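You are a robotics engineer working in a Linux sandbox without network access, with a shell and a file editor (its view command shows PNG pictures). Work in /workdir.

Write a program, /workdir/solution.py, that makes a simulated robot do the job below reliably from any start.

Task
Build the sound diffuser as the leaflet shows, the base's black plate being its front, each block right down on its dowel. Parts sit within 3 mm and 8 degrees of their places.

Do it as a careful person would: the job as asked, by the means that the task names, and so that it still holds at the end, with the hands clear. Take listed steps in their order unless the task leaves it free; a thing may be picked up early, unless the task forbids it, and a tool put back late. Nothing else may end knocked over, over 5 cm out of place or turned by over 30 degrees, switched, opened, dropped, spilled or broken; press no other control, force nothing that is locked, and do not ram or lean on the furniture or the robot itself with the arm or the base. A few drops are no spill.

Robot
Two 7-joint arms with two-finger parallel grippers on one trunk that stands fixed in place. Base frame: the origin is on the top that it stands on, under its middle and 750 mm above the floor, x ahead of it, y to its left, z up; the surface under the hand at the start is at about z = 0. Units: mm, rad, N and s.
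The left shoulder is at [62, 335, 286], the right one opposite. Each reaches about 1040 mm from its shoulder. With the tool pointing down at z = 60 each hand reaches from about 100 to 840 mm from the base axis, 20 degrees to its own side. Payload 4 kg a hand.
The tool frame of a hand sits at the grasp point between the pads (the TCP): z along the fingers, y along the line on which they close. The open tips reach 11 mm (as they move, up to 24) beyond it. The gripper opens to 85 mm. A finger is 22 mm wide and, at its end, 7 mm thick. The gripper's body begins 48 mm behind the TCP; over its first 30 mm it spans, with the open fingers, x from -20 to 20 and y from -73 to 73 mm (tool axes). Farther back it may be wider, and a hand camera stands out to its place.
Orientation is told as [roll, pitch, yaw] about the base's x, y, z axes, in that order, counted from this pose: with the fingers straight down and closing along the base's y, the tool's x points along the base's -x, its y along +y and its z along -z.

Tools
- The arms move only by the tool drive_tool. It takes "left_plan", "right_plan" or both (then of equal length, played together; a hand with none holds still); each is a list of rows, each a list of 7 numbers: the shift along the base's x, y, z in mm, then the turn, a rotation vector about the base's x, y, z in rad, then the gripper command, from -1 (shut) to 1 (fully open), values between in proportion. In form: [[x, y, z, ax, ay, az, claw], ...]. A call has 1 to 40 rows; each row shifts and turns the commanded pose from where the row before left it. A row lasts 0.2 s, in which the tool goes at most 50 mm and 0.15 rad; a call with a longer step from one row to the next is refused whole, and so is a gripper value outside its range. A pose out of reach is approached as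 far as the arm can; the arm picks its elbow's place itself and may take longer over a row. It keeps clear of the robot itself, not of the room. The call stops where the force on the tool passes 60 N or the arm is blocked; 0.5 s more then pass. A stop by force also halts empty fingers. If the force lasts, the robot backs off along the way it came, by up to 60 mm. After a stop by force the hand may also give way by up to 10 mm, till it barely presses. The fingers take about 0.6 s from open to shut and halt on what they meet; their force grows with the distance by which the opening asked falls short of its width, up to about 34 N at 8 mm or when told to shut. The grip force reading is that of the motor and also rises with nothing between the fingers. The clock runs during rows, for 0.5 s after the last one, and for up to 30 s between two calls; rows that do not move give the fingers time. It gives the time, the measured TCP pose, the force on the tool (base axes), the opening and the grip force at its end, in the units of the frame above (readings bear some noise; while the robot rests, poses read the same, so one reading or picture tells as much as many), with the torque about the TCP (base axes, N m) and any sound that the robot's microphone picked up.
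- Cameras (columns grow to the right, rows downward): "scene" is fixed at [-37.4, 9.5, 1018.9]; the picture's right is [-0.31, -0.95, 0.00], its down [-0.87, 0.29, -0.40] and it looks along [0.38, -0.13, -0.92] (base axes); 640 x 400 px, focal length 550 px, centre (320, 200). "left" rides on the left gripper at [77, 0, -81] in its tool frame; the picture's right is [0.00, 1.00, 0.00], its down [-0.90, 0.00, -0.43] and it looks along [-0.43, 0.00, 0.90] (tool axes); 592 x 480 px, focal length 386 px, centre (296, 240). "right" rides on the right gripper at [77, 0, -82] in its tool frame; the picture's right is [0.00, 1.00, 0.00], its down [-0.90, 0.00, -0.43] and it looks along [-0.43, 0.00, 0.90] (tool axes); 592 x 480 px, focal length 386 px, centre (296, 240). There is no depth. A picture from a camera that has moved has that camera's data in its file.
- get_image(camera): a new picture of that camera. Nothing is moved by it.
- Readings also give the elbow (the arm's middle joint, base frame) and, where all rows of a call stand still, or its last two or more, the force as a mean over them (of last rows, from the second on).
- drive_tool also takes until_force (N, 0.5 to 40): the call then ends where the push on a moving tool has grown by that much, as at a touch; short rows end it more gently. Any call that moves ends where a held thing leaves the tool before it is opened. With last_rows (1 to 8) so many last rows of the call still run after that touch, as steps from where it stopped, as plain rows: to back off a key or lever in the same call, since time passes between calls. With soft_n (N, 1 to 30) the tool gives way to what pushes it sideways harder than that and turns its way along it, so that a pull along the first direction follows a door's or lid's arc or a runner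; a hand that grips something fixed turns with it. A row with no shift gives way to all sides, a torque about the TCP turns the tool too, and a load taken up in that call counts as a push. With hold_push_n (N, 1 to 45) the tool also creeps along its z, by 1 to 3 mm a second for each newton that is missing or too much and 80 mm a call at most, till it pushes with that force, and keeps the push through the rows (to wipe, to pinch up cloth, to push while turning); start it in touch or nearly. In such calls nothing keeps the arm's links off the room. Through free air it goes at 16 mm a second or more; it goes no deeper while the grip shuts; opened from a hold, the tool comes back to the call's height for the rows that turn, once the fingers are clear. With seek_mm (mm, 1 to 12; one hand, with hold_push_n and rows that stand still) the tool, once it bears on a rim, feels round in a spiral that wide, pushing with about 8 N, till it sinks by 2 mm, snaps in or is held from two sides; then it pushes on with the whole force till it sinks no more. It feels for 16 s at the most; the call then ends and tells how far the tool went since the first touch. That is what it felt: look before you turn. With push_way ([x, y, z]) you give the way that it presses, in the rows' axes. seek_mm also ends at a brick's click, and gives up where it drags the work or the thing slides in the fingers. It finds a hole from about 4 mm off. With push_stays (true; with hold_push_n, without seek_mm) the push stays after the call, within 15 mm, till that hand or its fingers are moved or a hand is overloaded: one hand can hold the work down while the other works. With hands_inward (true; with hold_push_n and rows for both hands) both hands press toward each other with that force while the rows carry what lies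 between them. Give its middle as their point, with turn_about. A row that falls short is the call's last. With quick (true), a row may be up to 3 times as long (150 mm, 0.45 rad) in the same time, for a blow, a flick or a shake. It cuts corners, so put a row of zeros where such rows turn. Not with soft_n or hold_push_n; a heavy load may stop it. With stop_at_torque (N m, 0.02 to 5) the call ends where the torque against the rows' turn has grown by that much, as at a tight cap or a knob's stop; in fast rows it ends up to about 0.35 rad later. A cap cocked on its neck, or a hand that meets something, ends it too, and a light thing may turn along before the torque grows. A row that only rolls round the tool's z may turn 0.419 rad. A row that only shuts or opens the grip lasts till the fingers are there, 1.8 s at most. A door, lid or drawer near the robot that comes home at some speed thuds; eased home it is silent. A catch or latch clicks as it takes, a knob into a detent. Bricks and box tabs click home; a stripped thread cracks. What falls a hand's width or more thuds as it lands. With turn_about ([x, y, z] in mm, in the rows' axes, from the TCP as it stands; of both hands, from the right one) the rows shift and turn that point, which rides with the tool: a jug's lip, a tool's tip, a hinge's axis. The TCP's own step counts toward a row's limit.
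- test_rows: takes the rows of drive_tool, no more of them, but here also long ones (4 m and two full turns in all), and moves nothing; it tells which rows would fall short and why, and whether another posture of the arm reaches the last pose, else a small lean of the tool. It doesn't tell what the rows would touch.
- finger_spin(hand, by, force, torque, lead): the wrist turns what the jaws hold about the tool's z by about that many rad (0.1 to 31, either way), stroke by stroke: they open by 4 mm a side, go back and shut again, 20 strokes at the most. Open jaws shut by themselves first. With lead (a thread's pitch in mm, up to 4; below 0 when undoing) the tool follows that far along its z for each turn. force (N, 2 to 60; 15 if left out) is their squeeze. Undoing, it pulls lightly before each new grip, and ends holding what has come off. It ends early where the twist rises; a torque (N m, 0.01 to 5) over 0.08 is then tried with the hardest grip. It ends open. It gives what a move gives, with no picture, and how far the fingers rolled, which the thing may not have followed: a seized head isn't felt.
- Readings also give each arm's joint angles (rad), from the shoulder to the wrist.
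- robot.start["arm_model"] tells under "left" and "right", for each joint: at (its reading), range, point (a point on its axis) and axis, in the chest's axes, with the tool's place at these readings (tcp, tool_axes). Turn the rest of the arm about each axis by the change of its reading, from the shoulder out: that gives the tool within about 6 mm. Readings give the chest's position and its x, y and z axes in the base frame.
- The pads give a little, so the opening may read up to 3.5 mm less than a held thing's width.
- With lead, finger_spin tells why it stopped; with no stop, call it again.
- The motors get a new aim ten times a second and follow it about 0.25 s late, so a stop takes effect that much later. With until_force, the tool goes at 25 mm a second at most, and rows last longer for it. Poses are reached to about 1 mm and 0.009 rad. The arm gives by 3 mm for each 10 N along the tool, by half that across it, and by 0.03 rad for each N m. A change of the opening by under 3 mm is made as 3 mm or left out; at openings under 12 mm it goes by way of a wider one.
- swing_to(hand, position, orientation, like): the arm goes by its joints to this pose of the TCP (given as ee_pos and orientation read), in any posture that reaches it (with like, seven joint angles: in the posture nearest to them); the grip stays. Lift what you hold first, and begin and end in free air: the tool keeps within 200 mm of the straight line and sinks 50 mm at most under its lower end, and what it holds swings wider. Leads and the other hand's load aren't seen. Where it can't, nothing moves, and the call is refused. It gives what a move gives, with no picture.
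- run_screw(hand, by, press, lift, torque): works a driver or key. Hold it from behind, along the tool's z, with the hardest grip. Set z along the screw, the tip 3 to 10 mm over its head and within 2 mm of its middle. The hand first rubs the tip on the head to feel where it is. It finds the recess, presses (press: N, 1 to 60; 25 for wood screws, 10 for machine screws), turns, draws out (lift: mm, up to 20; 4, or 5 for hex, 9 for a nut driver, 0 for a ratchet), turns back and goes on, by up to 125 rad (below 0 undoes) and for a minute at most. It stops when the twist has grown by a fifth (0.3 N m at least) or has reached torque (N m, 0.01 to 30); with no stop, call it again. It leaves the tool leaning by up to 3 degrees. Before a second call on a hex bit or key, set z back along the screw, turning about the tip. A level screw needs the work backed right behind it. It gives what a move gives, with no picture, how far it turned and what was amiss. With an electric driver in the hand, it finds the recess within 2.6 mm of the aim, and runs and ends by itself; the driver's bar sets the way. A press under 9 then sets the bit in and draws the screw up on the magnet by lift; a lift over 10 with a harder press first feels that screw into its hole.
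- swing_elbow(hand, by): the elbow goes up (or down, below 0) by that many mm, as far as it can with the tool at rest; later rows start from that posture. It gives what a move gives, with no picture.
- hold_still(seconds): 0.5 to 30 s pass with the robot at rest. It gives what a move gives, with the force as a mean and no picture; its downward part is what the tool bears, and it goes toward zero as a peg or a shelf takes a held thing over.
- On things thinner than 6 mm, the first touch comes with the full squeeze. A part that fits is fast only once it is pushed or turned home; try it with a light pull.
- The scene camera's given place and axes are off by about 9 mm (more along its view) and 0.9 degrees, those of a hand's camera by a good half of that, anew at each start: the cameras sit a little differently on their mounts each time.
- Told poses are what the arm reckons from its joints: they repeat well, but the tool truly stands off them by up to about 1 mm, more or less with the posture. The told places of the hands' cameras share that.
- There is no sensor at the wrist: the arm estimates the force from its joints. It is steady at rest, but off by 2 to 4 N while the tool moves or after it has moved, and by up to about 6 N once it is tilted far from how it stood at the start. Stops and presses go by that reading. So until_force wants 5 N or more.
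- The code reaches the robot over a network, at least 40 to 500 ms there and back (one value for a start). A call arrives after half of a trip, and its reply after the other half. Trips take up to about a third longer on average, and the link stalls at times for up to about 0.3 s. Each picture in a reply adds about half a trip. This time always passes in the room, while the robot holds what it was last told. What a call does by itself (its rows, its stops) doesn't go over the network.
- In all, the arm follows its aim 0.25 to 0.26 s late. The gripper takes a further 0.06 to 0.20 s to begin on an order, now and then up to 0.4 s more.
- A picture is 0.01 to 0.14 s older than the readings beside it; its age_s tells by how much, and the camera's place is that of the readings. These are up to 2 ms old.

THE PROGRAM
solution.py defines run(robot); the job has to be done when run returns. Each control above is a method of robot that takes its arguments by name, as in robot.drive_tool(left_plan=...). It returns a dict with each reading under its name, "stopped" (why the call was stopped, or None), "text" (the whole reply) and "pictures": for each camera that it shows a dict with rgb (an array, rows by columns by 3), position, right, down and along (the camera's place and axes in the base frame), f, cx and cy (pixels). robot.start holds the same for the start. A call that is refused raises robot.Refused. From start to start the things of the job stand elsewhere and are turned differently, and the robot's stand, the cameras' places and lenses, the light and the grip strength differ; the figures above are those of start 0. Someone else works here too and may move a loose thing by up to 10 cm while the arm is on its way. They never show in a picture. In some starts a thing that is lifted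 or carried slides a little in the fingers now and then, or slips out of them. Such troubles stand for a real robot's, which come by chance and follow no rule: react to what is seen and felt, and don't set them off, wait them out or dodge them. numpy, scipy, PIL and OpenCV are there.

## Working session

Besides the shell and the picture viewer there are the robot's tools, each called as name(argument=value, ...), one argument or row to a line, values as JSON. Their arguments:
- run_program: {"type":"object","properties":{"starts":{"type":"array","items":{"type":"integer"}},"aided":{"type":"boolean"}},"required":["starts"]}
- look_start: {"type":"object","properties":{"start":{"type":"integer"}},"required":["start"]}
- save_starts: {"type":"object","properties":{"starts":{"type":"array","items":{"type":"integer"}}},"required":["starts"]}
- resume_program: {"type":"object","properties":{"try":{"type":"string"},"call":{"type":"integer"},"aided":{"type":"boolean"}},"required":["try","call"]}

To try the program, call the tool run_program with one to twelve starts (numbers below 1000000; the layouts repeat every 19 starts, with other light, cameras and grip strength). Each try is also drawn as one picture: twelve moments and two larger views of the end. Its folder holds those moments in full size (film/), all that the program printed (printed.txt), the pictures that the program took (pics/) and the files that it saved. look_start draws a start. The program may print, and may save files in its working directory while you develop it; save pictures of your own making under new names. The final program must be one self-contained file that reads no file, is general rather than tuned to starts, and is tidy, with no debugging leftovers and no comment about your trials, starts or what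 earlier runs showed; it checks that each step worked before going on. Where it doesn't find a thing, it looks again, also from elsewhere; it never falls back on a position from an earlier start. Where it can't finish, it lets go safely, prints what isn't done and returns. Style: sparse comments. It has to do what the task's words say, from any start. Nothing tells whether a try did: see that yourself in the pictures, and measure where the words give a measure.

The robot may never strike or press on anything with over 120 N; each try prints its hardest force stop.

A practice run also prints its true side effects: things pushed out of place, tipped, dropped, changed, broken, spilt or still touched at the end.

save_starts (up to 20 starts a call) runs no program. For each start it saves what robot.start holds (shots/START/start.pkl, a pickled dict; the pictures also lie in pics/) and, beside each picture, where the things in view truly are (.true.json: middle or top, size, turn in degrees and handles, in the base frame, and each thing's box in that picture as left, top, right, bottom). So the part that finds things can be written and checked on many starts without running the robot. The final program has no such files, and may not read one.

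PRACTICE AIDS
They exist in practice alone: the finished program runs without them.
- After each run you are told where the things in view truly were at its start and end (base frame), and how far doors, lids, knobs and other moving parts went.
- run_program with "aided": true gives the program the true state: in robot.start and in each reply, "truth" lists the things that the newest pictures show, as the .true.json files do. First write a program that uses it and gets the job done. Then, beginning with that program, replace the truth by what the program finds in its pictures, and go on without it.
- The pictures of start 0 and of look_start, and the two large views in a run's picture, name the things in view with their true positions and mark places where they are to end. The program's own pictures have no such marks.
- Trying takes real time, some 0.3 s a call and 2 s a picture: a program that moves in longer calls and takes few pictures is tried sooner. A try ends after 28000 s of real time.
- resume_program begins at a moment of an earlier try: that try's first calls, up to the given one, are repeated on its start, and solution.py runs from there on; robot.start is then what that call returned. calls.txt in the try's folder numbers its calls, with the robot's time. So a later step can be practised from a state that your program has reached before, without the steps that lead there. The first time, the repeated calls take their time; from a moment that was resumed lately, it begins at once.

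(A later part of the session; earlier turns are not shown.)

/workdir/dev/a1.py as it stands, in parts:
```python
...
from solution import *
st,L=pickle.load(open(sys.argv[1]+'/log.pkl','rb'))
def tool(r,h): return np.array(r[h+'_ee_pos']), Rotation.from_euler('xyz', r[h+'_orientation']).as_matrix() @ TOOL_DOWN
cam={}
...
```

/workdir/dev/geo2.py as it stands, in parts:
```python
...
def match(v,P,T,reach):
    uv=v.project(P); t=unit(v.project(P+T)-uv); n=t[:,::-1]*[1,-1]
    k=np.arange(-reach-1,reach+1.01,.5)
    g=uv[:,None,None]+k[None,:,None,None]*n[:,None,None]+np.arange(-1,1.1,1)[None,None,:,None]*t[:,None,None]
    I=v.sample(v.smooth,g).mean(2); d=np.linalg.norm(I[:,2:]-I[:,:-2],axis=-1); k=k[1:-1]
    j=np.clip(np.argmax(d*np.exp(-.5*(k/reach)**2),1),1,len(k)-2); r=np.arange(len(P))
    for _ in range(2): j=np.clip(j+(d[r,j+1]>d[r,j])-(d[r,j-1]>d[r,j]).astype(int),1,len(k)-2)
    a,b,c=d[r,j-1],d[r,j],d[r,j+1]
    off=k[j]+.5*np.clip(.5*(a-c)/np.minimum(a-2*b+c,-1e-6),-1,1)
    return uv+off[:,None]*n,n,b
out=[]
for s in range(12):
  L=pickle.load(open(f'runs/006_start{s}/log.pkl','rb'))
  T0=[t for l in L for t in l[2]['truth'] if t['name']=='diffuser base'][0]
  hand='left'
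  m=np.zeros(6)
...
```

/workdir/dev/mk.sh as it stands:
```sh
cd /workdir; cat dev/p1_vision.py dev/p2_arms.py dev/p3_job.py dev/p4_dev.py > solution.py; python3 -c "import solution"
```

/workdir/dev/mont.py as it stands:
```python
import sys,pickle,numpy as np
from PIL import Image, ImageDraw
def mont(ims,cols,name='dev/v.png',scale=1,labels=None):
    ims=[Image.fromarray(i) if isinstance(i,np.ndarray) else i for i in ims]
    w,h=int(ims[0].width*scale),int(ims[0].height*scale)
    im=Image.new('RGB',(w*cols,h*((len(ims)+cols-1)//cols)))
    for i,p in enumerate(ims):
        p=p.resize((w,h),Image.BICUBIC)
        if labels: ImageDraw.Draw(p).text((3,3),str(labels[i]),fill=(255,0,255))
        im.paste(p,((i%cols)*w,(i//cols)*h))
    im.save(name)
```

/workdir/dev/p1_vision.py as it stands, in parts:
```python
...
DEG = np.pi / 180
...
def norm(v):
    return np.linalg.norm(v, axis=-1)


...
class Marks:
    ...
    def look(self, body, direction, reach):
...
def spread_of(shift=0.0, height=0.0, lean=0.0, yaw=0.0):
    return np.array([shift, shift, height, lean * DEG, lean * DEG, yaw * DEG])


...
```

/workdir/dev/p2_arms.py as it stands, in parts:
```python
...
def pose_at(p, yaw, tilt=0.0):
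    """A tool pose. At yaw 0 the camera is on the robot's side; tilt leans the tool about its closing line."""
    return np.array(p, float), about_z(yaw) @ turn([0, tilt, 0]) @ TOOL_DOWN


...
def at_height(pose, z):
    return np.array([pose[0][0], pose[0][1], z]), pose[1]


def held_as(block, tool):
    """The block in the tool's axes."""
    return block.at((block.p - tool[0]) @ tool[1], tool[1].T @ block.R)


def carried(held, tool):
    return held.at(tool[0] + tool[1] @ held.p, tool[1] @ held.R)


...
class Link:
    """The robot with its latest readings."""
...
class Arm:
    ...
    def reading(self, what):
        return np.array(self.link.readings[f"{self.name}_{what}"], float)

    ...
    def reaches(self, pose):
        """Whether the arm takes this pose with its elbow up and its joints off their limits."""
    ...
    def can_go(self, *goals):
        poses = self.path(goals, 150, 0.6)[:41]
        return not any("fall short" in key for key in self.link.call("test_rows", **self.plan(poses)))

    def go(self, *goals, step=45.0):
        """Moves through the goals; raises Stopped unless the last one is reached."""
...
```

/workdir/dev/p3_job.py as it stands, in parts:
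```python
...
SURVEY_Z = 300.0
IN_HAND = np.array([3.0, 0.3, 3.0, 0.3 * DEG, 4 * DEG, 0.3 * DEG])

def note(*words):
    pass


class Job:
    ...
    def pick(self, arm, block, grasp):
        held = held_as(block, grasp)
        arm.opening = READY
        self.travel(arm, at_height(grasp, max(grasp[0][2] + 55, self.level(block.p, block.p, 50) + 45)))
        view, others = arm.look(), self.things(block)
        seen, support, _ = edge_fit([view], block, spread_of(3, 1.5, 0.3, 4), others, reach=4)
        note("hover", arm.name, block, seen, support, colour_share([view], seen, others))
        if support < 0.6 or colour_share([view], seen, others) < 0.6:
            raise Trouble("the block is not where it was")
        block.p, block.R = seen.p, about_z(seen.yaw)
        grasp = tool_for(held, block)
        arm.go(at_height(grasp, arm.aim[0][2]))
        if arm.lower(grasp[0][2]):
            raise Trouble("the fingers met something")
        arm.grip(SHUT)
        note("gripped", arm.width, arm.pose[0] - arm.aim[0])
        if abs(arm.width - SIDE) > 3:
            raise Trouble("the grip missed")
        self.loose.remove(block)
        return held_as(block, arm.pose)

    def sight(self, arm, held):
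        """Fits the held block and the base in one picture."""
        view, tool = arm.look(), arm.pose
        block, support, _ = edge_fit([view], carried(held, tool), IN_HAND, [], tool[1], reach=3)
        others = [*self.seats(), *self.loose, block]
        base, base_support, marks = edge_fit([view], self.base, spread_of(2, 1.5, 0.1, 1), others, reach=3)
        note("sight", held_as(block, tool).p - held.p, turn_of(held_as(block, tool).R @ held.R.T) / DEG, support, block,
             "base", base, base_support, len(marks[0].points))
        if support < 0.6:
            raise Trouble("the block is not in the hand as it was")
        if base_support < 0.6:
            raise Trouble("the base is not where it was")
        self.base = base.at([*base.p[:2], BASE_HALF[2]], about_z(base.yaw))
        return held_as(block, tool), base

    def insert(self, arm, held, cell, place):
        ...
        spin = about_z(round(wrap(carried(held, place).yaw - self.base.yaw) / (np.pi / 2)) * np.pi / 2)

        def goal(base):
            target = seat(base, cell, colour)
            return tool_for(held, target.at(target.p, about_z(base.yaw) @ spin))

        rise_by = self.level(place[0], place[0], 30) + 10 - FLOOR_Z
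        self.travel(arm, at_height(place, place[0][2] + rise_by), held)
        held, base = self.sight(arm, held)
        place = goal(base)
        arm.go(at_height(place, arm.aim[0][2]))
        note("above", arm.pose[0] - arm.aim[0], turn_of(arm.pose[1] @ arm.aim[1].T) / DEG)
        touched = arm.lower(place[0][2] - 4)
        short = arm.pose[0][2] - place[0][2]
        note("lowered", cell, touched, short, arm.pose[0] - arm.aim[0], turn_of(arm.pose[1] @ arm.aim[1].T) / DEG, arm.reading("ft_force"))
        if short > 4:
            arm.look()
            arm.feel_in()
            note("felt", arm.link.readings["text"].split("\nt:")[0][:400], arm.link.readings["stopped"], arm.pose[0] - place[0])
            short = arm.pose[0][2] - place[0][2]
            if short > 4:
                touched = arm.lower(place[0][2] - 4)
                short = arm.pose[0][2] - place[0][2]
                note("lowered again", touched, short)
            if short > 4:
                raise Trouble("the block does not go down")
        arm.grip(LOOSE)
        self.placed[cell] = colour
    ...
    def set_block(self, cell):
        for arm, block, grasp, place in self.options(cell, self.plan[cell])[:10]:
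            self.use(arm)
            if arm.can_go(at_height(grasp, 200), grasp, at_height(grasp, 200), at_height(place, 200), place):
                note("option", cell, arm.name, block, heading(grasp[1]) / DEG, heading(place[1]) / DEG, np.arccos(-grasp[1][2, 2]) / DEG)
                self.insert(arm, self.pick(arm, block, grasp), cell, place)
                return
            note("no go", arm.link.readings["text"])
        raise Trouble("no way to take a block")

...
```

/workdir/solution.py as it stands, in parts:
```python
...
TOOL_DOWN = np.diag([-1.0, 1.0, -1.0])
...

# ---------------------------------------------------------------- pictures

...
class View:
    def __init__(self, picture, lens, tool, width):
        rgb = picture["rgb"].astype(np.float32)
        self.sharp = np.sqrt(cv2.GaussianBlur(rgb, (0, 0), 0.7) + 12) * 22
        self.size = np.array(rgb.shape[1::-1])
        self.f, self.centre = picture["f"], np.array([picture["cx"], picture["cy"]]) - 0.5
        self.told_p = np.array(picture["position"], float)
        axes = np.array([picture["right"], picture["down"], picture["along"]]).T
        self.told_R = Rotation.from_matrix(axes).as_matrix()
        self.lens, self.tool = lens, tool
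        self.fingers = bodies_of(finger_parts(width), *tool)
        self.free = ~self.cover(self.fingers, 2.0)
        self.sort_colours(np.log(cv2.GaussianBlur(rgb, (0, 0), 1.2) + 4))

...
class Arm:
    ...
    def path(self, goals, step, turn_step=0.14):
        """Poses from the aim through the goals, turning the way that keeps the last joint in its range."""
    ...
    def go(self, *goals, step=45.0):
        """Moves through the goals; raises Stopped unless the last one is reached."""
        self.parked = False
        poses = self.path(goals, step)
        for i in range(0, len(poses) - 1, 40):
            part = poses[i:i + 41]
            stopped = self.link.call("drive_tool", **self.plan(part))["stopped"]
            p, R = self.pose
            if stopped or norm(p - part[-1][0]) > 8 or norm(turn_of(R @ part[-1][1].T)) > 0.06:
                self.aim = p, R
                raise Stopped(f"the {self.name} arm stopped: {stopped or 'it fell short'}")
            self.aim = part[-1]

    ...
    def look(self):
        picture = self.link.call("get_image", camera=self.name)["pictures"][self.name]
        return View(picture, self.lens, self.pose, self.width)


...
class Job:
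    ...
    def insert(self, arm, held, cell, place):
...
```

```bash
cd /workdir && cat > dev/a2.py <<'E'
import sys,pickle; sys.path.insert(0,'.')
from solution import *
st,L=pickle.load(open(sys.argv[1]+'/log.pkl','rb'))
def tool(r,h): return np.array(r[h+'_ee_pos']), Rotation.from_euler('xyz', r[h+'_orientation']).as_matrix() @ TOOL_DOWN
D={'left':[],'right':[]}
last=st
for i,(n,k,r) in enumerate(L):
    if n=='drive_tool': last=r; lk=k
    elif n=='get_image':
        h=k['camera'];P=r['pictures'][h];C=np.array([P['right'],P['down'],P['along']]).T
        p,R=tool(last,h); 
        D[h].append([*((np.array(P['position'])-p)@R), *Rotation.from_matrix(R.T@C).as_euler('xyz',degrees=True),i,last['stopped'] is not None])
for h in D:
    A=np.array(D[h]); print(h,np.median(A,0),A.std(0)); print(A[-14:])
# parked arm readings
print([ (r['left_ee_pos'],r['left_orientation']) for n,k,r in L[27:50] if n=='drive_tool'][:8])
P=L[28][2]['pictures']['right']; print([repr(float(x)) for x in P['position']],[repr(float(x)) for x in P['right']])
E
python3 dev/a2.py runs/007_start0
```

```text
left [ 76.65   0.38 -82.17 -25.52  -0.02  89.99 112.     0.  ] [ 0.48  0.41  0.33  0.09  0.08  0.07 56.99  0.24]
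[[ 76.53   0.74 -82.17 -25.5    0.01  89.95 125.     0.  ]
 [ 76.52   0.14 -81.97 -25.5   -0.11  90.05 128.     0.  ]
 [ 76.41   0.44 -82.17 -25.52  -0.03  89.86 133.     0.  ]
 [ 76.66   0.56 -81.7  -25.63   0.07  90.01 138.     0.  ]
 [ 77.45   0.71 -81.77 -25.47  -0.27  90.21 141.     0.  ]
 [ 76.23  -0.45 -82.42 -25.52  -0.04  89.99 146.     0.  ]
 [ 76.63   0.87 -81.92 -25.57  -0.04  90.02 151.     0.  ]
 [ 76.22   0.6  -82.3  -25.5   -0.    89.94 154.     0.  ]
 [ 76.46   0.11 -82.97 -25.46  -0.    89.99 159.     0.  ]
 [ 76.25   0.35 -82.57 -25.49  -0.07  90.02 164.     0.  ]
 [ 76.37  -0.01 -82.45 -25.41  -0.14  90.13 167.     0.  ]
 [ 76.2    0.38 -81.9  -25.68  -0.04  89.93 172.     0.  ]
 [ 76.56   0.45 -82.54 -25.47   0.    89.96 175.     1.  ]
 [ 76.8    0.57 -81.99 -25.56   0.02  89.97 179.     0.  ]]
right [ 76.76  -0.29 -82.11 -25.47  -0.01  89.97  46.     0.  ] [ 0.31  0.41  0.35  0.09  0.14  0.08 56.31  0.31]
[[ 75.84   0.39 -82.3  -25.36  -0.06  89.81  28.     0.  ]
 [ 77.12  -0.71 -82.27 -25.66   0.43  89.99  33.     0.  ]
 [ 76.81  -0.46 -81.46 -25.55  -0.05  89.97  38.     0.  ]
 [ 76.7    0.24 -81.91 -25.52  -0.28  89.9   41.     0.  ]
 [ 76.86  -0.2  -82.5  -25.44  -0.17  90.01  46.     0.  ]
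 [ 76.76  -0.67 -81.98 -25.43  -0.    89.95  49.     1.  ]
 [ 76.74  -0.53 -81.55 -25.62   0.09  90.04  53.     0.  ]
 [ 76.69  -0.41 -82.39 -25.45  -0.06  89.95  71.     0.  ]
 [ 76.73  -0.55 -82.2  -25.49  -0.02  89.92  76.     0.  ]
 [ 76.98  -0.19 -81.78 -25.51   0.01  90.    79.     1.  ]
 [ 76.57  -0.21 -81.51 -25.61   0.    90.07  83.     0.  ]
 [ 76.88   0.28 -82.45 -25.46  -0.19  89.94 183.     0.  ]
 [ 76.52  -0.98 -81.7  -25.45  -0.01  89.89 188.     0.  ]
 [ 77.02  -0.32 -82.55 -25.6    0.02  89.98 193.     0.  ]]
[([389.2, 479.3, 325.6], [0.0, -0.001, 2.789]), ([389.2, 479.3, 325.6], [0.0, -0.001, 2.789]), ([389.2, 479.3, 325.6], [0.0, -0.001, 2.789]), ([389.2, 479.3, 325.6], [0.0, -0.001, 2.789]), ([389.2, 479.3, 325.6], [0.0, -0.001, 2.789]), ([389.2, 479.4, 325.6], [0.0, -0.001, 2.789]), ([389.2, 479.3, 325.6], [0.0, -0.001, 2.789]), ([389.2, 479.3, 325.6], [0.0, -0.001, 2.789])]
['363.3', '-438.7', '234.1'] ['-0.9982', '0.0594', '0.0009']
```

```bash
cd /workdir && python3 - <<'E'
s=open('dev/p3_job.py').read()
s=s.replace("IN_HAND = np.array([3.0, 0.3, 3.0,","IN_HAND = np.array([3.0, 0.8, 3.0,")
s=s.replace("spread_of(2, 1.5, 0.1, 1), others, reach=3)","spread_of(2, 0.4, 0.05, 1), others, reach=3)")
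s=s.replace("        return held_as(block, tool), base\n","        return held_as(block, arm.aim), base\n")
s=s.replace("""        view, tool = arm.look(), arm.pose
        block, support""","""        view, tool = arm.look(), arm.aim
        block, support""")
s=s.replace("        return held_as(block, arm.pose)\n","        held = held_as(block, arm.pose)\n        held.p[1] = 0\n        return held_as(carried(held, arm.pose), arm.aim)\n")
s=s.replace("""        held, base = self.sight(arm, held)
        place = goal(base)
        arm.go(at_height(place, arm.aim[0][2]))
""","""        for _ in range(2):
            held, base = self.sight(arm, held)
            place = goal(base)
            shift = norm(place[0][:2] - arm.aim[0][:2])
            arm.go(at_height(place, arm.aim[0][2] - 3))
            note("shift", shift)
            if shift < 0.8:
                break
""")
s=s.replace('arm.link.readings["text"].split("\\nt:")[0][:400], ','')
s=s.replace("np.arccos(-grasp[1][2, 2]) / DEG","np.arccos(min(1, -grasp[1][2, 2])) / DEG")
open('dev/p3_job.py','w').write(s)
E
sh dev/mk.sh
```

```text
(no output)
```

run_program(
  starts=[1,2,3,4,5,6],
  aided=true,
)

```text
start 1: the program ran to its end; ended at 259 s after 151 calls; force stops 0; side effects: diffuser block is still touched; picture: runs/008_start1/film.png
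truly, at the start (base frame, mm): diffuser base middle [287.0, -110.0, 21.0], turned -99.0 degrees; yellow block middle [239.0, 245.0, 32.0], turned -88.0 degrees; blue block middle [381.0, 245.0, 56.0], turned -90.0 degrees; white block middle [241.0, -281.0, 20.0], turned -92.0 degrees; red block middle [310.0, 245.0, 44.0], turned -87.0 degrees; white block middle [239.0, 173.0, 20.0], turned -89.0 degrees; red block middle [312.0, -282.0, 44.0], turned -91.0 degrees; blue block middle [383.0, -282.0, 56.0], turned -93.0 degrees; yellow block middle [241.0, -353.0, 32.0], turned -88.0 degrees; blue block middle [381.0, 173.0, 56.0], turned -90.0 degrees; yellow block middle [312.0, -354.0, 32.0], turned -92.0 degrees; red block middle [310.0, 173.0, 44.0], turned -87.0 degrees; white block middle [383.0, -354.0, 20.0], turned -89.0 degrees; white lead middle [335.0, -481.0, 4.0]; purple lead middle [334.0, -541.0, 4.0]; leaflet middle [595.0, -55.0, 133.0], turned -89.0 degrees
truly, at the end (base frame, mm): diffuser base middle [287.0, -110.0, 21.0], turned -99.0 degrees; yellow block middle [331.0, -97.0, 56.0], turned -100.0 degrees; blue block middle [381.0, 245.0, 56.0], turned -90.0 degrees; white block middle [245.0, -124.0, 44.0], turned -99.0 degrees; red block middle [235.0, -167.0, 134.0], turned 171.0 degrees; white block middle [297.0, -51.0, 44.0], turned -99.0 degrees; red block middle [324.0, -137.0, 68.0], turned -99.0 degrees; blue block middle [383.0, -282.0, 56.0], turned -93.0 degrees; yellow block middle [257.0, -45.0, 56.0], turned -99.0 degrees; blue block middle [381.0, 173.0, 56.0], turned -90.0 degrees; yellow block middle [279.0, -169.0, 56.0], turned -10.0 degrees; red block middle [291.0, -91.0, 68.0], turned -99.0 degrees; white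 block middle [318.0, -176.0, 44.0], turned -10.0 degrees; grey block tray middle [312.0, -318.0, 6.0], turned -90.0 degrees; white lead middle [335.0, -481.0, 4.0]; purple lead middle [334.0, -541.0, 4.0]
Not finished: the block is not in the hand as it was

start 2: the program ran to its end; ended at 81 s after 44 calls; force stops 0; side effects: diffuser block is still touched; picture: runs/008_start2/film.png
truly, at the start (base frame, mm): diffuser base middle [280.0, -115.0, 21.0], turned -90.0 degrees; yellow block middle [239.0, 245.0, 32.0], turned -88.0 degrees; blue block middle [381.0, 245.0, 56.0], turned -90.0 degrees; white block middle [234.0, -295.0, 20.0], turned -87.0 degrees; red block middle [310.0, 245.0, 44.0], turned -87.0 degrees; white block middle [239.0, 173.0, 20.0], turned -89.0 degrees; red block middle [305.0, -289.0, 44.0], turned -86.0 degrees; blue block middle [376.0, -282.0, 56.0], turned -88.0 degrees; yellow block middle [241.0, -367.0, 32.0], turned -83.0 degrees; blue block middle [381.0, 173.0, 56.0], turned -90.0 degrees; yellow block middle [312.0, -360.0, 32.0], turned -87.0 degrees; red block middle [310.0, 173.0, 44.0], turned -87.0 degrees; white block middle [382.0, -354.0, 20.0], turned -84.0 degrees; leaflet middle [569.0, -88.0, 133.0], turned -95.0 degrees; purple lead middle [334.0, -541.0, 4.0]; orange lead middle [334.0, -601.0, 4.0]
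truly, at the end (base frame, mm): diffuser base middle [280.0, -115.0, 21.0], turned -90.0 degrees; yellow block middle [239.0, 245.0, 32.0], turned -88.0 degrees; blue block middle [381.0, 245.0, 56.0], turned -90.0 degrees; white block middle [234.0, -295.0, 20.0], turned -87.0 degrees; red block middle [310.0, 245.0, 44.0], turned -87.0 degrees; white block middle [255.0, 200.0, 20.0], turned -89.0 degrees; red block middle [305.0, -289.0, 44.0], turned -86.0 degrees; blue block middle [376.0, -282.0, 56.0], turned -88.0 degrees; yellow block middle [241.0, -367.0, 32.0], turned -83.0 degrees; blue block middle [381.0, 173.0, 56.0], turned -90.0 degrees; yellow block middle [312.0, -360.0, 32.0], turned -87.0 degrees; red block middle [310.0, 173.0, 44.0], turned -87.0 degrees; white block middle [321.0, -175.0, 44.0], turned 0.0 degrees; black block tray middle [310.0, 209.0, 6.0], turned -90.0 degrees; red plug middle [242.0, 309.0, 7.0], turned -90.0 degrees; red plug middle [242.0, 349.0, 7.0], turned -90.0 degrees
Not finished: the fingers met something

start 3: the program ran to its end; ended at 58 s after 29 calls; force stops 0; side effects: none; picture: runs/008_start3/film.png
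truly, at the start (base frame, mm): diffuser base middle [199.0, -65.0, 21.0], turned -85.0 degrees; yellow block middle [189.0, 295.0, 32.0], turned -88.0 degrees; blue block middle [331.0, 295.0, 56.0], turned -90.0 degrees; white block middle [189.0, -247.0, 20.0], turned -84.0 degrees; red block middle [260.0, 295.0, 44.0], turned -87.0 degrees; white block middle [189.0, 223.0, 20.0], turned -89.0 degrees; red block middle [259.0, -237.0, 44.0], turned -83.0 degrees; blue block middle [329.0, -227.0, 56.0], turned -85.0 degrees; yellow block middle [199.0, -319.0, 32.0], turned -80.0 degrees; blue block middle [331.0, 223.0, 56.0], turned -90.0 degrees; yellow block middle [269.0, -309.0, 32.0], turned -84.0 degrees; red block middle [260.0, 223.0, 44.0], turned -87.0 degrees; white block middle [339.0, -298.0, 20.0], turned -81.0 degrees; leaflet middle [537.0, -34.0, 133.0], turned -87.0 degrees; white lead middle [285.0, -431.0, 4.0]; purple lead middle [284.0, -491.0, 4.0]
truly, at the end (base frame, mm): diffuser base middle [199.0, -65.0, 21.0], turned -85.0 degrees; yellow block middle [189.0, 295.0, 32.0], turned -88.0 degrees; white block middle [189.0, -247.0, 20.0], turned -84.0 degrees; red block middle [260.0, 295.0, 44.0], turned -87.0 degrees; white block middle [189.0, 223.0, 20.0], turned -89.0 degrees; red block middle [259.0, -237.0, 44.0], turned -83.0 degrees; blue block middle [329.0, -227.0, 56.0], turned -85.0 degrees; yellow block middle [199.0, -319.0, 32.0], turned -80.0 degrees; blue block middle [331.0, 223.0, 56.0], turned -90.0 degrees; yellow block middle [269.0, -309.0, 32.0], turned -84.0 degrees; red block middle [260.0, 223.0, 44.0], turned -87.0 degrees; white block middle [339.0, -298.0, 20.0], turned -81.0 degrees; black block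 tray middle [260.0, 259.0, 6.0], turned -90.0 degrees; red plug middle [192.0, 359.0, 7.0], turned -90.0 degrees; red plug middle [192.0, 399.0, 7.0], turned -90.0 degrees; red lead middle [284.0, 379.0, 4.0]
Not finished: the block is not where it was

start 4: the program ran to its end; ended at 365 s after 209 calls; force stops 0; side effects: none; picture: runs/008_start4/film.png
truly, at the start (base frame, mm): diffuser base middle [267.0, -118.0, 21.0], turned -92.0 degrees; yellow block middle [239.0, 245.0, 32.0], turned -88.0 degrees; blue block middle [381.0, 245.0, 56.0], turned -90.0 degrees; white block middle [202.0, -295.0, 20.0], turned -85.0 degrees; red block middle [310.0, 245.0, 44.0], turned -87.0 degrees; white block middle [239.0, 173.0, 20.0], turned -89.0 degrees; red block middle [272.0, -286.0, 44.0], turned -84.0 degrees; blue block middle [343.0, -277.0, 56.0], turned -86.0 degrees; yellow block middle [211.0, -366.0, 32.0], turned -81.0 degrees; blue block middle [381.0, 173.0, 56.0], turned -90.0 degrees; yellow block middle [281.0, -358.0, 32.0], turned -85.0 degrees; red block middle [310.0, 173.0, 44.0], turned -87.0 degrees; white block middle [352.0, -349.0, 20.0], turned -82.0 degrees; leaflet middle [583.0, -84.0, 133.0], turned -99.0 degrees; purple lead middle [334.0, -541.0, 4.0]; white lead middle [335.0, -481.0, 4.0]
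truly, at the end (base frame, mm): diffuser base middle [267.0, -118.0, 21.0], turned -92.0 degrees; yellow block middle [308.0, -99.0, 56.0], turned -92.0 degrees; blue block middle [229.0, -96.0, 80.0], turned 178.0 degrees; white block middle [227.0, -136.0, 44.0], turned 178.0 degrees; red block middle [226.0, -177.0, 68.0], turned 178.0 degrees; white block middle [270.0, -58.0, 44.0], turned -92.0 degrees; red block middle [307.0, -139.0, 68.0], turned -92.0 degrees; blue block middle [309.0, -59.0, 80.0], turned -92.0 degrees; yellow block middle [266.0, -178.0, 56.0], turned -92.0 degrees; blue block middle [267.0, -138.0, 80.0], turned 178.0 degrees; yellow block middle [229.0, -56.0, 56.0], turned -92.0 degrees; red block middle [269.0, -98.0, 68.0], turned 178.0 degrees; white block middle [306.0, -179.0, 44.0], turned -2.0 degrees; white lead middle [335.0, -481.0, 4.0]; purple lead middle [334.0, -541.0, 4.0]; white plug middle [242.0, -461.0, 7.0], turned -90.0 degrees

start 5: the program ran to its end; ended at 101 s after 60 calls; force stops 0; side effects: none; picture: runs/008_start5/film.png
truly, at the start (base frame, mm): diffuser base middle [204.0, -119.0, 21.0], turned -89.0 degrees; yellow block middle [189.0, 245.0, 32.0], turned -88.0 degrees; blue block middle [331.0, 245.0, 56.0], turned -90.0 degrees; white block middle [174.0, -295.0, 20.0], turned -86.0 degrees; red block middle [260.0, 245.0, 44.0], turned -87.0 degrees; white block middle [189.0, 173.0, 20.0], turned -89.0 degrees; red block middle [244.0, -287.0, 44.0], turned -85.0 degrees; blue block middle [315.0, -279.0, 56.0], turned -87.0 degrees; yellow block middle [182.0, -366.0, 32.0], turned -82.0 degrees; blue block middle [331.0, 173.0, 56.0], turned -90.0 degrees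; yellow block middle [252.0, -359.0, 32.0], turned -86.0 degrees; red block middle [260.0, 173.0, 44.0], turned -87.0 degrees; white block middle [323.0, -351.0, 20.0], turned -83.0 degrees; leaflet middle [527.0, -109.0, 133.0], turned -98.0 degrees; white lead middle [285.0, -481.0, 4.0]; purple lead middle [284.0, -541.0, 4.0]
truly, at the end (base frame, mm): diffuser base middle [204.0, -119.0, 21.0], turned -90.0 degrees; yellow block middle [189.0, 245.0, 32.0], turned -88.0 degrees; blue block middle [331.0, 245.0, 56.0], turned -90.0 degrees; white block middle [174.0, -295.0, 20.0], turned -86.0 degrees; red block middle [260.0, 245.0, 44.0], turned -87.0 degrees; white block middle [204.0, -60.0, 44.0], turned -89.0 degrees; red block middle [244.0, -287.0, 44.0], turned -85.0 degrees; blue block middle [315.0, -279.0, 56.0], turned -87.0 degrees; yellow block middle [182.0, -366.0, 32.0], turned -82.0 degrees; blue block middle [331.0, 173.0, 56.0], turned -90.0 degrees; yellow block middle [252.0, -359.0, 32.0], turned -86.0 degrees; red block middle [260.0, 173.0, 44.0], turned -87.0 degrees; white block middle [245.0, -179.0, 44.0], turned 0.0 degrees; white lead middle [285.0, -481.0, 4.0]; yellow lead middle [284.0, 449.0, 4.0]; purple lead middle [284.0, -541.0, 4.0]
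Not finished: no way to take a block

start 6: the program ran to its end; ended at 83 s after 44 calls; force stops 0; side effects: none; picture: runs/008_start6/film.png
truly, at the start (base frame, mm): diffuser base middle [282.0, -113.0, 21.0], turned -98.0 degrees; yellow block middle [239.0, 245.0, 32.0], turned -88.0 degrees; blue block middle [381.0, 245.0, 56.0], turned -90.0 degrees; white block middle [246.0, -291.0, 20.0], turned -90.0 degrees; red block middle [310.0, 245.0, 44.0], turned -87.0 degrees; white block middle [239.0, 173.0, 20.0], turned -89.0 degrees; red block middle [317.0, -289.0, 44.0], turned -89.0 degrees; blue block middle [388.0, -286.0, 56.0], turned -91.0 degrees; yellow block middle [249.0, -363.0, 32.0], turned -86.0 degrees; blue block middle [381.0, 173.0, 56.0], turned -90.0 degrees; yellow block middle [320.0, -361.0, 32.0], turned -90.0 degrees; red block middle [310.0, 173.0, 44.0], turned -87.0 degrees; white block middle [391.0, -358.0, 20.0], turned -87.0 degrees; leaflet middle [597.0, -92.0, 133.0], turned -95.0 degrees; purple lead middle [334.0, -541.0, 4.0]; orange lead middle [334.0, -601.0, 4.0]
truly, at the end (base frame, mm): diffuser base middle [282.0, -113.0, 21.0], turned -98.0 degrees; yellow block middle [239.0, 245.0, 32.0], turned -88.0 degrees; blue block middle [381.0, 245.0, 56.0], turned -90.0 degrees; red block middle [310.0, 245.0, 44.0], turned -87.0 degrees; white block middle [239.0, 173.0, 20.0], turned -89.0 degrees; red block middle [317.0, -289.0, 44.0], turned -89.0 degrees; blue block middle [388.0, -286.0, 56.0], turned -91.0 degrees; yellow block middle [249.0, -363.0, 32.0], turned -86.0 degrees; blue block middle [381.0, 173.0, 56.0], turned -90.0 degrees; yellow block middle [320.0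, -361.0, 32.0], turned -90.0 degrees; red block middle [310.0, 173.0, 44.0], turned -87.0 degrees; white block middle [314.0, -178.0, 44.0], turned -9.0 degrees; black block tray middle [310.0, 209.0, 6.0], turned -90.0 degrees; red plug middle [242.0, 309.0, 7.0], turned -90.0 degrees; red plug middle [242.0, 349.0, 7.0], turned -90.0 degrees; red lead middle [334.0, 329.0, 4.0]
Not finished: the block is not where it was
```

```bash
cd /workdir; for s in 1 2 3 5 6; do echo "== $s"; tail -n 4 runs/008_start$s/notes.txt | cut -c1-330; done; grep -h "lowered\|shift\|felt" runs/008_start[14]/notes.txt | cut -c1-120 | paste -sd' ' | sed 's/\[[0-9]*\] //g; s/lowered/\nlow/g' | cut -c1-200
```

```text
== 1
[144] option (2, 3) left <red [309.6 243.8  44.8] yaw 2.6 lean 0.1 err [-0.4 -1.2  0.8] -0.4 t0> -177.35 80.90 0.00
[146] hover left <red [309.6 243.8  44.8] yaw 2.6 lean 0.1 err [-0.4 -1.2  0.8] -0.4 t0> <red [309.6 244.   44.7] yaw 3.3 lean 0.3 err [-0.4 -1.   0.7] 0.3 t0> 1.00 1.00
[149] gripped 38.20 [-2.58  0.73  0.1 ]
[151] sight [-2.33  1.48  4.96] [ 0.31 -3.5   0.07] 0.50 <red [ 238.5 -162.   129. ] yaw -99.2 lean 3.5 err [ 3.5  5.  -5. ] -0.2 t0> base <wood [ 287.8 -111.3   17. ] yaw -9.2 lean 0.0 err [ 0.  -1.2 -0. ] -0.2 t0> 0.97 82
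== 2
[36] lowered (0, 3) True 1.19 [ 0.21 -0.56  0.  ] [-0.05  0.01 -0.04] [-1.  1.  1.]
[39] seated [0.26 0.18 0.34] -0.84 1.00 0.67
[40] option (1, 0) right <white [239.5 173.4  21.1] yaw 91.4 lean 0.0 err [0.5 0.4 1.1] 0.4 t0> -178.65 -179.86 0.00
[42] hover right <white [239.5 173.4  21.1] yaw 91.4 lean 0.0 err [0.5 0.4 1.1] 0.4 t0> <white [238.8 173.5  22.6] yaw 91.0 lean 0.1 err [-0.2  0.5  2.6] -0.0 t0> 1.00 0.63
== 3
[26] calibrated right [-2.88  2.12 -3.32 -0.01 -0.   -0.  ] [0.26 0.23 0.28 0.21] <wood [200.  -65.4  17. ] yaw 5.1 lean 0.0 err [ 0.2 -0.5 -0. ] 0.1 t0>
[26] stock <blue [ 329.3 -227.3   57.5] yaw 5.3 lean 0.1 err [ 0.3 -0.3  1.5] 0.3 t0> <blue [331.4 221.7  57.6] yaw 91.0 lean 0.2 err [ 0.4 -1.3  1.6] 1.0 t0> <blue [331.4 294.7  56.1] yaw 89.9 lean 0.1 err [ 0.4 -0.3  0.1] -0.1 t0> <red [ 259.7 -237.8   45.3] yaw 6.3 lean 0.3 err [ 0.7 -0.8  1.3] -0.7 t0> <red [260.8 222.2  45.
[27] option (0, 3) right <white [190.3 221.7  22.6] yaw 91.2 lean 0.1 err [ 1.3 -1.3  2.6] 0.2 t0> -178.79 -174.86 0.00
[29] hover right <white [190.3 221.7  22.6] yaw 91.2 lean 0.1 err [ 1.3 -1.3  2.6] 0.2 t0> <white [190. 223.  24.] yaw 91.1 lean 0.1 err [1. 0. 4.] 0.1 t0> 1.00 0.58
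== 5
[57] no go left hand would fall short: row 6, 7, 8, 9, 10, 11 (row 6: the arm would meet the other arm; short by 89.0 mm and 0.297 rad; another posture of the arm reaches the last pose)
[58] no go left hand would fall short: row 6, 7, 8, 9, 10, 11 (row 6: the arm would meet the other arm; short by 52.0 mm and 0.035 rad; another posture of the arm reaches the last pose)
[59] no go left hand would fall short: row 6, 7, 8, 9, 10, 11, 12, 13, 14, 15, 16, 17 (row 6: the arm would meet the other arm; short by 89.0 mm and 0.297 rad; another posture of the arm reaches the last pose)
[60] no go left hand would fall short: row 6, 7, 8, 9, 10, 11, 12, 13, 14, 15, 16, 17 (row 6: the arm would meet the other arm; short by 52.0 mm and 0.035 rad; another posture of the arm reaches the last pose)
== 6
[38] lowered (0, 3) True -0.03 [1.22 0.38 0.  ] [ 0.1   0.03 -0.37] [-1.   1.1  1.8]
[41] seated [0.5  0.12 0.55] -0.59 1.00 0.74
[42] option (1, 0) right <white [238.8 173.2  20.9] yaw 91.4 lean 0.0 err [-0.2  0.2  0.9] 0.4 t0> -178.64 171.49 0.00
[44] hover right <white [238.8 173.2  20.9] yaw 91.4 lean 0.0 err [-0.2  0.2  0.9] 0.4 t0> <white [238.9 173.   21.5] yaw 90.7 lean 0.0 err [-0.1 -0.   1.5] -0.3 t0> 1.00 0.59
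shift 1.16 shift 0.72 
low (0, 3) True 1.52 [-0.99  1.13  0.  ] [-0.04 -0.1  -0.32] [0.6 1.4 0.1] shift 0.61 
low (1, 0) True 1.14 [-0.78  0.93  0.  ] [-0.09  0.18 -0.25] [1.5 0.8 1.7] shift 0.75 
low (2, 2) True 2.14 [-1.02  1.41  0.  ] [ 0.15 -0.22  0.08] [ 0.2  1.7 -1.3] shift 0.92 shift 0.59 
low (0, 1) True 1.16 [-1.11  0.51  0.  ] [ 0.14  0.26 -0.38] [ 1.2 -1.1  0.8] shift 1.51 shift 0.63 
low (1, 3) True -0.77 [-1.22  0.95  0.  ] [-0.15  0.12 -0.55] [ 0.7  2.7 -0.7] shift 2.06 shift 0.86 
low (2, 0) True -1.33 [-2.17  0.45  0.  ] [ 0.34 -0.26  0.21] [-0.2  1.4 -0.1] shift 0.26 
low (0, 2) True 0.92 [-2.3   1.35  0.  ] [-0.08  0.04  0.26] [-0.7  1.4 -0.7] shift 1.20 shift 0.68 
low (1, 1) True 0.15 [-2.92  0.79  0.  ] [ 0.26  0.04 -0.04] [-0.4  0.5  0.3] shift 0.91 shift 0.46 
low (0, 3) True 0.96 [-0.57  1.53  0.  ] [-0.31  0.07  0.08] [-1.4 -0.1  2.1] shift 1.03 shift 0.23 
low (1, 0) True 0.26 [0.52 1.21 0.  ] [-0.05  0.14  0.16] [-2.3  1.4  1.8] shift 2.07 shift 0.64 
low (2, 2) True 1.75 [ 1.43 -0.96  0.  ] [ 0.01 -0.02 -0.27] [ 0.2 -0.6  1.8] shift 0.97 shift 0.65 
low (0, 1) True 1.18 [-0.14  1.08  0.  ] [-0.08  0.06 -0.12] [-0.9 -0.2  0.9] shift 2.12 shift 0.43 
low (1, 3) True -1.19 [ 2.01 -0.61  0.  ] [ 0.17 -0.36 -0.22] [ 0.8 -1.8  1.1] shift 2.10 shift 0.63 
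low (2, 0) True -0.47 [ 2.1  -0.59  0.  ] [ 0.33 -0.02 -0.3 ] [-0.4  0.1  2.1] shift 1.12 shift 0.67 
low (0, 2) True -0.06 [ 2.14 -0.99  0.  ] [ 0.19  0.25 -0.28] [1.2 1.2 2. ] shift 2.00 shift 0.14 
low (1, 1) True 0.71 [ 1.18 -1.42  0.  ] [ 0.23 -0.15 -0.49] [0.3 1.4 0.2] shift 0.91 shift 0.21 
low (2, 3) True -0.66 [ 1.44 -1.81  0.  ] [ 0.14 -0.35 -0.36] [0.  0.7 2.5] shift 2.23 shift 0.56 
low (0, 0) True 0.41 [ 1.61 -1.82  0.  ] [ 0.41 -0.1  -0.64] [2.4 0.5 2.4] shift 0.85 shift 0.82 
low (1, 2) True 0.13 [ 1.15 -1.21  0.  ] [-0.   -0.06 -0.58] [0.5 0.7 2.1] shift 0.73 
low (2, 1) True -0.50 [ 0.56 -2.08  0.  ] [ 0.12 -0.25 -0.17] [-0.5  0.4  2.1]
```

```bash
cd /workdir && cat > dev/pics.py <<'E'
import sys,pickle; sys.path.insert(0,'dev')
from mont import mont
ims=[];lab=[];C={}
for a in sys.argv[2:]:
    run,idx=a.split(':')
    if run not in C: C[run]=pickle.load(open(f'runs/{run}/log.pkl','rb'))[1]
    L=C[run]; P=[i for i,l in enumerate(L) if l[0]=='get_image']
    for j in idx.split(','):
        j=int(j); i=P[j] if j<0 else max(p for p in P if p<=j)
        ims.append(L[i][2]['pictures'][L[i][1]['camera']]['rgb']); lab.append(f'{run} {i}')
cols=int(sys.argv[1]); mont(ims,cols,scale=1 if cols<=2 else 0.8 if cols==3 else 0.6,labels=lab)
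E
python3 dev/pics.py 3 008_start1:-2,-1 008_start2:-1 008_start3:-1 008_start6:-1 008_start4:-3
python3 - <<'E'
import pickle
st,L=pickle.load(open('/workdir/runs/008_start1/log.pkl','rb'))
for i in range(144,151):
    n,k,r=L[i]; print(i,n,r['stopped'],r.get('left_ee_pos'),r.get('left_gripper_width'),r.get('left_gripper_force'),[(t['centre'],t['yaw'],t['tilt']) for t in r.get('truth',[]) if t['name']=='red block'])
st,L=pickle.load(open('/workdir/runs/008_start2/log.pkl','rb'))
for i in range(39,44):
    n,k,r=L[i]; print(i,n,r['stopped'],r.get('t'),r.get('right_ee_pos'),r.get('right_ft_force'),[(t['centre'],t['yaw'],t['tilt']) for t in r.get('truth',[]) if t['name']=='white block'])
E
```

```text
144 drive_tool None [306.6, 244.8, 153.7] 58.0 0.1 [([310.0, 245.0, 44.0], -87.0, 0), ([324.0, -137.0, 68.0], -99.0, 0), ([291.0, -91.0, 68.0], -99.0, 0)]
145 get_image None None None None [([310.0, 245.0, 44.0], -87.0, 0), ([324.0, -137.0, 68.0], -99.0, 0), ([291.0, -91.0, 68.0], -99.0, 0)]
146 drive_tool None [306.6, 244.1, 154.0] 58.0 0.0 [([310.0, 245.0, 44.0], -87.0, 0), ([324.0, -137.0, 68.0], -99.0, 0), ([291.0, -91.0, 68.0], -99.0, 0)]
147 drive_tool None [307.0, 244.8, 88.3] 58.0 0.1 [([310.0, 245.0, 44.0], -87.0, 0), ([324.0, -137.0, 68.0], -99.0, 0), ([291.0, -91.0, 68.0], -99.0, 0)]
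148 drive_tool None [307.0, 244.7, 88.6] 38.2 38.1 [([310.0, 245.0, 44.0], -86.0, 0), ([324.0, -137.0, 68.0], -99.0, 0), ([291.0, -91.0, 68.0], -99.0, 0)]
149 drive_tool None [235.3, -163.9, 178.4] 38.2 38.8 [([235.0, -167.0, 134.0], 171.0, 0), ([324.0, -137.0, 68.0], -99.0, 0), ([291.0, -91.0, 68.0], -99.0, 0)]
150 get_image None None None None [([235.0, -167.0, 134.0], 171.0, 0), ([324.0, -137.0, 68.0], -99.0, 0), ([291.0, -91.0, 68.0], -99.0, 0)]
39 test_rows None None None None [([234.0, -295.0, 20.0], -87.0, 0), ([239.0, 173.0, 20.0], -89.0, 0), ([321.0, -175.0, 44.0], 0.0, 0)]
40 drive_tool None 76.0 [240.0, 172.6, 130.5] [-0.9, -1.7, -0.7] [([234.0, -295.0, 20.0], -87.0, 0), ([239.0, 173.0, 20.0], -89.0, 0), ([321.0, -175.0, 44.0], 0.0, 0)]
41 get_image None None None None [([234.0, -295.0, 20.0], -87.0, 0), ([239.0, 173.0, 20.0], -89.0, 0), ([321.0, -175.0, 44.0], 0.0, 0)]
42 drive_tool None 77.1 [239.8, 172.6, 130.3] [-1.3, -1.6, -0.5] [([234.0, -295.0, 20.0], -87.0, 0), ([239.0, 173.0, 20.0], -89.0, 0), ([321.0, -175.0, 44.0], 0.0, 0)]
43 drive_tool stopped in row 13 (right hand): the force on the tool changed by as much as was asked; the commanded pose now lies on the row's line, as far along as the tool got 81.3 [239.5, 173.8, 55.0] [-1.5, 0.3, 0.1] [([234.0, -295.0, 20.0], -87.0, 0), ([255.0, 200.0, 20.0], -89.0, 0), ([321.0, -175.0, 44.0], 0.0, 0)]
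```

View /workdir/dev/v.png

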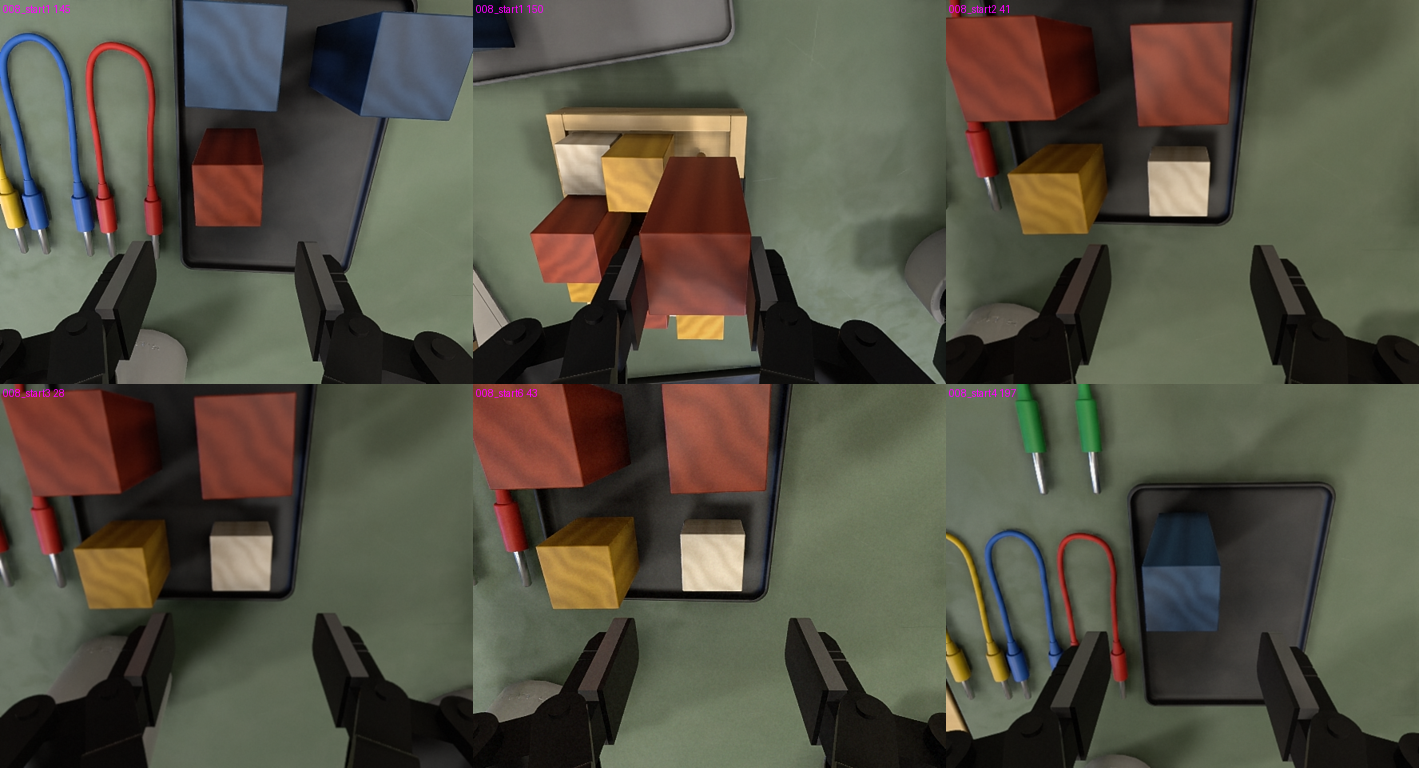

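```bash
cd /workdir && python3 - <<'E'
import json,glob
for i in range(19):
    T={}
    for f in glob.glob(f'shots/{i}/pics/*.true.json'):
        d=json.load(open(f)); d=d if isinstance(d,list) else d.get('things',d)
        for t in d: T[(t['name'],tuple(t['centre'] if 'centre' in t else t['middle']))]=t
    R=sorted([(k[1][0],k[1][1],k[0][0],t['yaw']) for k,t in T.items() if k[0].endswith('block') and k[1][1]<0])
    Lf=sorted([(k[1][0],k[1][1],k[0][0]) for k,t in T.items() if k[0].endswith('block') and k[1][1]>0])
    print(i,[k[1][:2] for k in T if k[0]=='diffuser base'],R[:2],Lf[:1])
E
cat > dev/exp_reach.py <<'E'

def run(robot):
    link=Link(robot); l,r=Arm(link,'left'),Arm(link,'right'); out=[]
    l.go(pose_at([300,-150,300],np.pi/2))
    for park in ([390,-480,325,200],[300,-520,325,170],[250,-520,400,140],[520,-470,325,200]):
        try:
            r.go(pose_at(park[:3],park[3]*DEG))
        except Trouble as e: out.append(f'{park} {e}')
        out.append(f'park {park} q {r.reading("joint angles")} el {r.reading("elbow")}')
        for x,y in ((165,-295),(180,-295),(195,-295),(175,-365),(195,-365)):
            line=f'{x},{y}: '
            for yaw in (0,90,180):
                line+=f' | yaw{yaw} '
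                for tilt in (-14,0,14):
                    g=pose_at([x,y,40],yaw*DEG,tilt*DEG)
                    ok=l.can_go(at_height(g,130),g)
                    txt=link.readings['text']
                    line+=f"{tilt}:{'ok' if ok else 'OTHER' if 'other arm' in txt else 'no'}{'' if l.reaches(g) else '*'} "
            out.append(line)
    open('notes.txt','w').write('\n'.join(out))
E
cat dev/p1_vision.py dev/p2_arms.py dev/exp_reach.py > solution.py
```

```text
0 [(290.0, -121.0)] [(228.0, -354.0, 'y', -92.0), (233.0, -282.0, 'w', -96.0)] [(239.0, 173.0, 'w')]
1 [(287.0, -110.0)] [(241.0, -353.0, 'y', -88.0), (241.0, -281.0, 'w', -92.0)] [(239.0, 173.0, 'w')]
2 [(280.0, -115.0)] [(234.0, -295.0, 'w', -87.0), (241.0, -367.0, 'y', -83.0)] [(239.0, 173.0, 'w')]
3 [(199.0, -65.0)] [(189.0, -247.0, 'w', -84.0), (199.0, -319.0, 'y', -80.0)] [(189.0, 223.0, 'w')]
4 [(267.0, -118.0)] [(202.0, -295.0, 'w', -85.0), (211.0, -366.0, 'y', -81.0)] [(239.0, 173.0, 'w')]
5 [(204.0, -119.0)] [(174.0, -295.0, 'w', -86.0), (182.0, -366.0, 'y', -82.0)] [(189.0, 173.0, 'w')]
6 [(282.0, -113.0)] [(246.0, -291.0, 'w', -90.0), (249.0, -363.0, 'y', -86.0)] [(239.0, 173.0, 'w')]
7 [(256.0, -110.0)] [(202.0, -350.0, 'y', -95.0), (211.0, -278.0, 'w', -99.0)] [(239.0, 173.0, 'w')]
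8 [(266.0, -114.0)] [(239.0, -357.0, 'y', -88.0), (239.0, -285.0, 'w', -92.0)] [(208.0, 170.0, 'w')]
9 [(269.0, -112.0)] [(223.0, -286.0, 'w', -92.0), (224.0, -358.0, 'y', -88.0)] [(230.0, 172.0, 'w')]
10 [(258.0, -108.0)] [(189.0, -357.0, 'y', -88.0), (189.0, -285.0, 'w', -92.0)] [(173.0, 242.0, 'y')]
11 [(252.0, -108.0)] [(241.0, -285.0, 'w', -90.0), (243.0, -357.0, 'y', -86.0)] [(239.0, 173.0, 'w')]
12 [(282.0, -127.0)] [(224.0, -354.0, 'y', -89.0), (226.0, -282.0, 'w', -93.0)] [(239.0, 173.0, 'w')]
13 [(303.0, -106.0)] [(229.0, -354.0, 'y', -88.0), (230.0, -282.0, 'w', -92.0)] [(239.0, 245.0, 'y')]
14 [(199.0, -59.0)] [(165.0, -236.0, 'w', -91.0), (166.0, -308.0, 'y', -87.0)] [(189.0, 223.0, 'w')]
15 [(275.0, -118.0)] [(225.0, -358.0, 'y', -88.0), (225.0, -286.0, 'w', -92.0)] [(239.0, 245.0, 'y')]
16 [(264.0, -108.0)] [(226.0, -356.0, 'y', -90.0), (229.0, -284.0, 'w', -94.0)] [(239.0, 173.0, 'w')]
17 [(204.0, -72.0)] [(189.0, -307.0, 'y', -88.0), (189.0, -235.0, 'w', -92.0)] [(189.0, 223.0, 'w')]
18 [(287.0, -109.0)] [(215.0, -348.0, 'y', -92.0), (221.0, -276.0, 'w', -96.0)] [(239.0, 173.0, 'w')]
```

run_program(
  starts=[5],
  aided=true,
)

```text
start 5: the program ran to its end; ended at 51 s after 185 calls; force stops 0; side effects: none; picture: runs/009_start5/film.png
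truly, at the start (base frame, mm): diffuser base middle [204.0, -119.0, 21.0], turned -89.0 degrees; yellow block middle [189.0, 245.0, 32.0], turned -88.0 degrees; blue block middle [331.0, 245.0, 56.0], turned -90.0 degrees; white block middle [174.0, -295.0, 20.0], turned -86.0 degrees; red block middle [260.0, 245.0, 44.0], turned -87.0 degrees; white block middle [189.0, 173.0, 20.0], turned -89.0 degrees; red block middle [244.0, -287.0, 44.0], turned -85.0 degrees; blue block middle [315.0, -279.0, 56.0], turned -87.0 degrees; yellow block middle [182.0, -366.0, 32.0], turned -82.0 degrees; blue block middle [331.0, 173.0, 56.0], turned -90.0 degrees; yellow block middle [252.0, -359.0, 32.0], turned -86.0 degrees; red block middle [260.0, 173.0, 44.0], turned -87.0 degrees; white block middle [323.0, -351.0, 20.0], turned -83.0 degrees; leaflet middle [527.0, -109.0, 133.0], turned -98.0 degrees; white lead middle [285.0, -481.0, 4.0]; purple lead middle [284.0, -541.0, 4.0]
truly, at the end (base frame, mm): diffuser base middle [204.0, -119.0, 21.0], turned -89.0 degrees; yellow block middle [189.0, 245.0, 32.0], turned -88.0 degrees; blue block middle [331.0, 245.0, 56.0], turned -90.0 degrees; white block middle [174.0, -295.0, 20.0], turned -86.0 degrees; red block middle [260.0, 245.0, 44.0], turned -87.0 degrees; white block middle [189.0, 173.0, 20.0], turned -89.0 degrees; red block middle [244.0, -287.0, 44.0], turned -85.0 degrees; blue block middle [315.0, -279.0, 56.0], turned -87.0 degrees; yellow block middle [182.0, -366.0, 32.0], turned -82.0 degrees; blue block middle [331.0, 173.0, 56.0], turned -90.0 degrees; yellow block middle [252.0, -359.0, 32.0], turned -86.0 degrees; red block middle [260.0, 173.0, 44.0], turned -87.0 degrees; white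 block middle [323.0, -351.0, 20.0], turned -83.0 degrees; leaflet middle [527.0, -109.0, 133.0], turned -98.0 degrees; grey block tray middle [248.0, -323.0, 6.0], turned -84.0 degrees; white lead middle [285.0, -481.0, 4.0]
```

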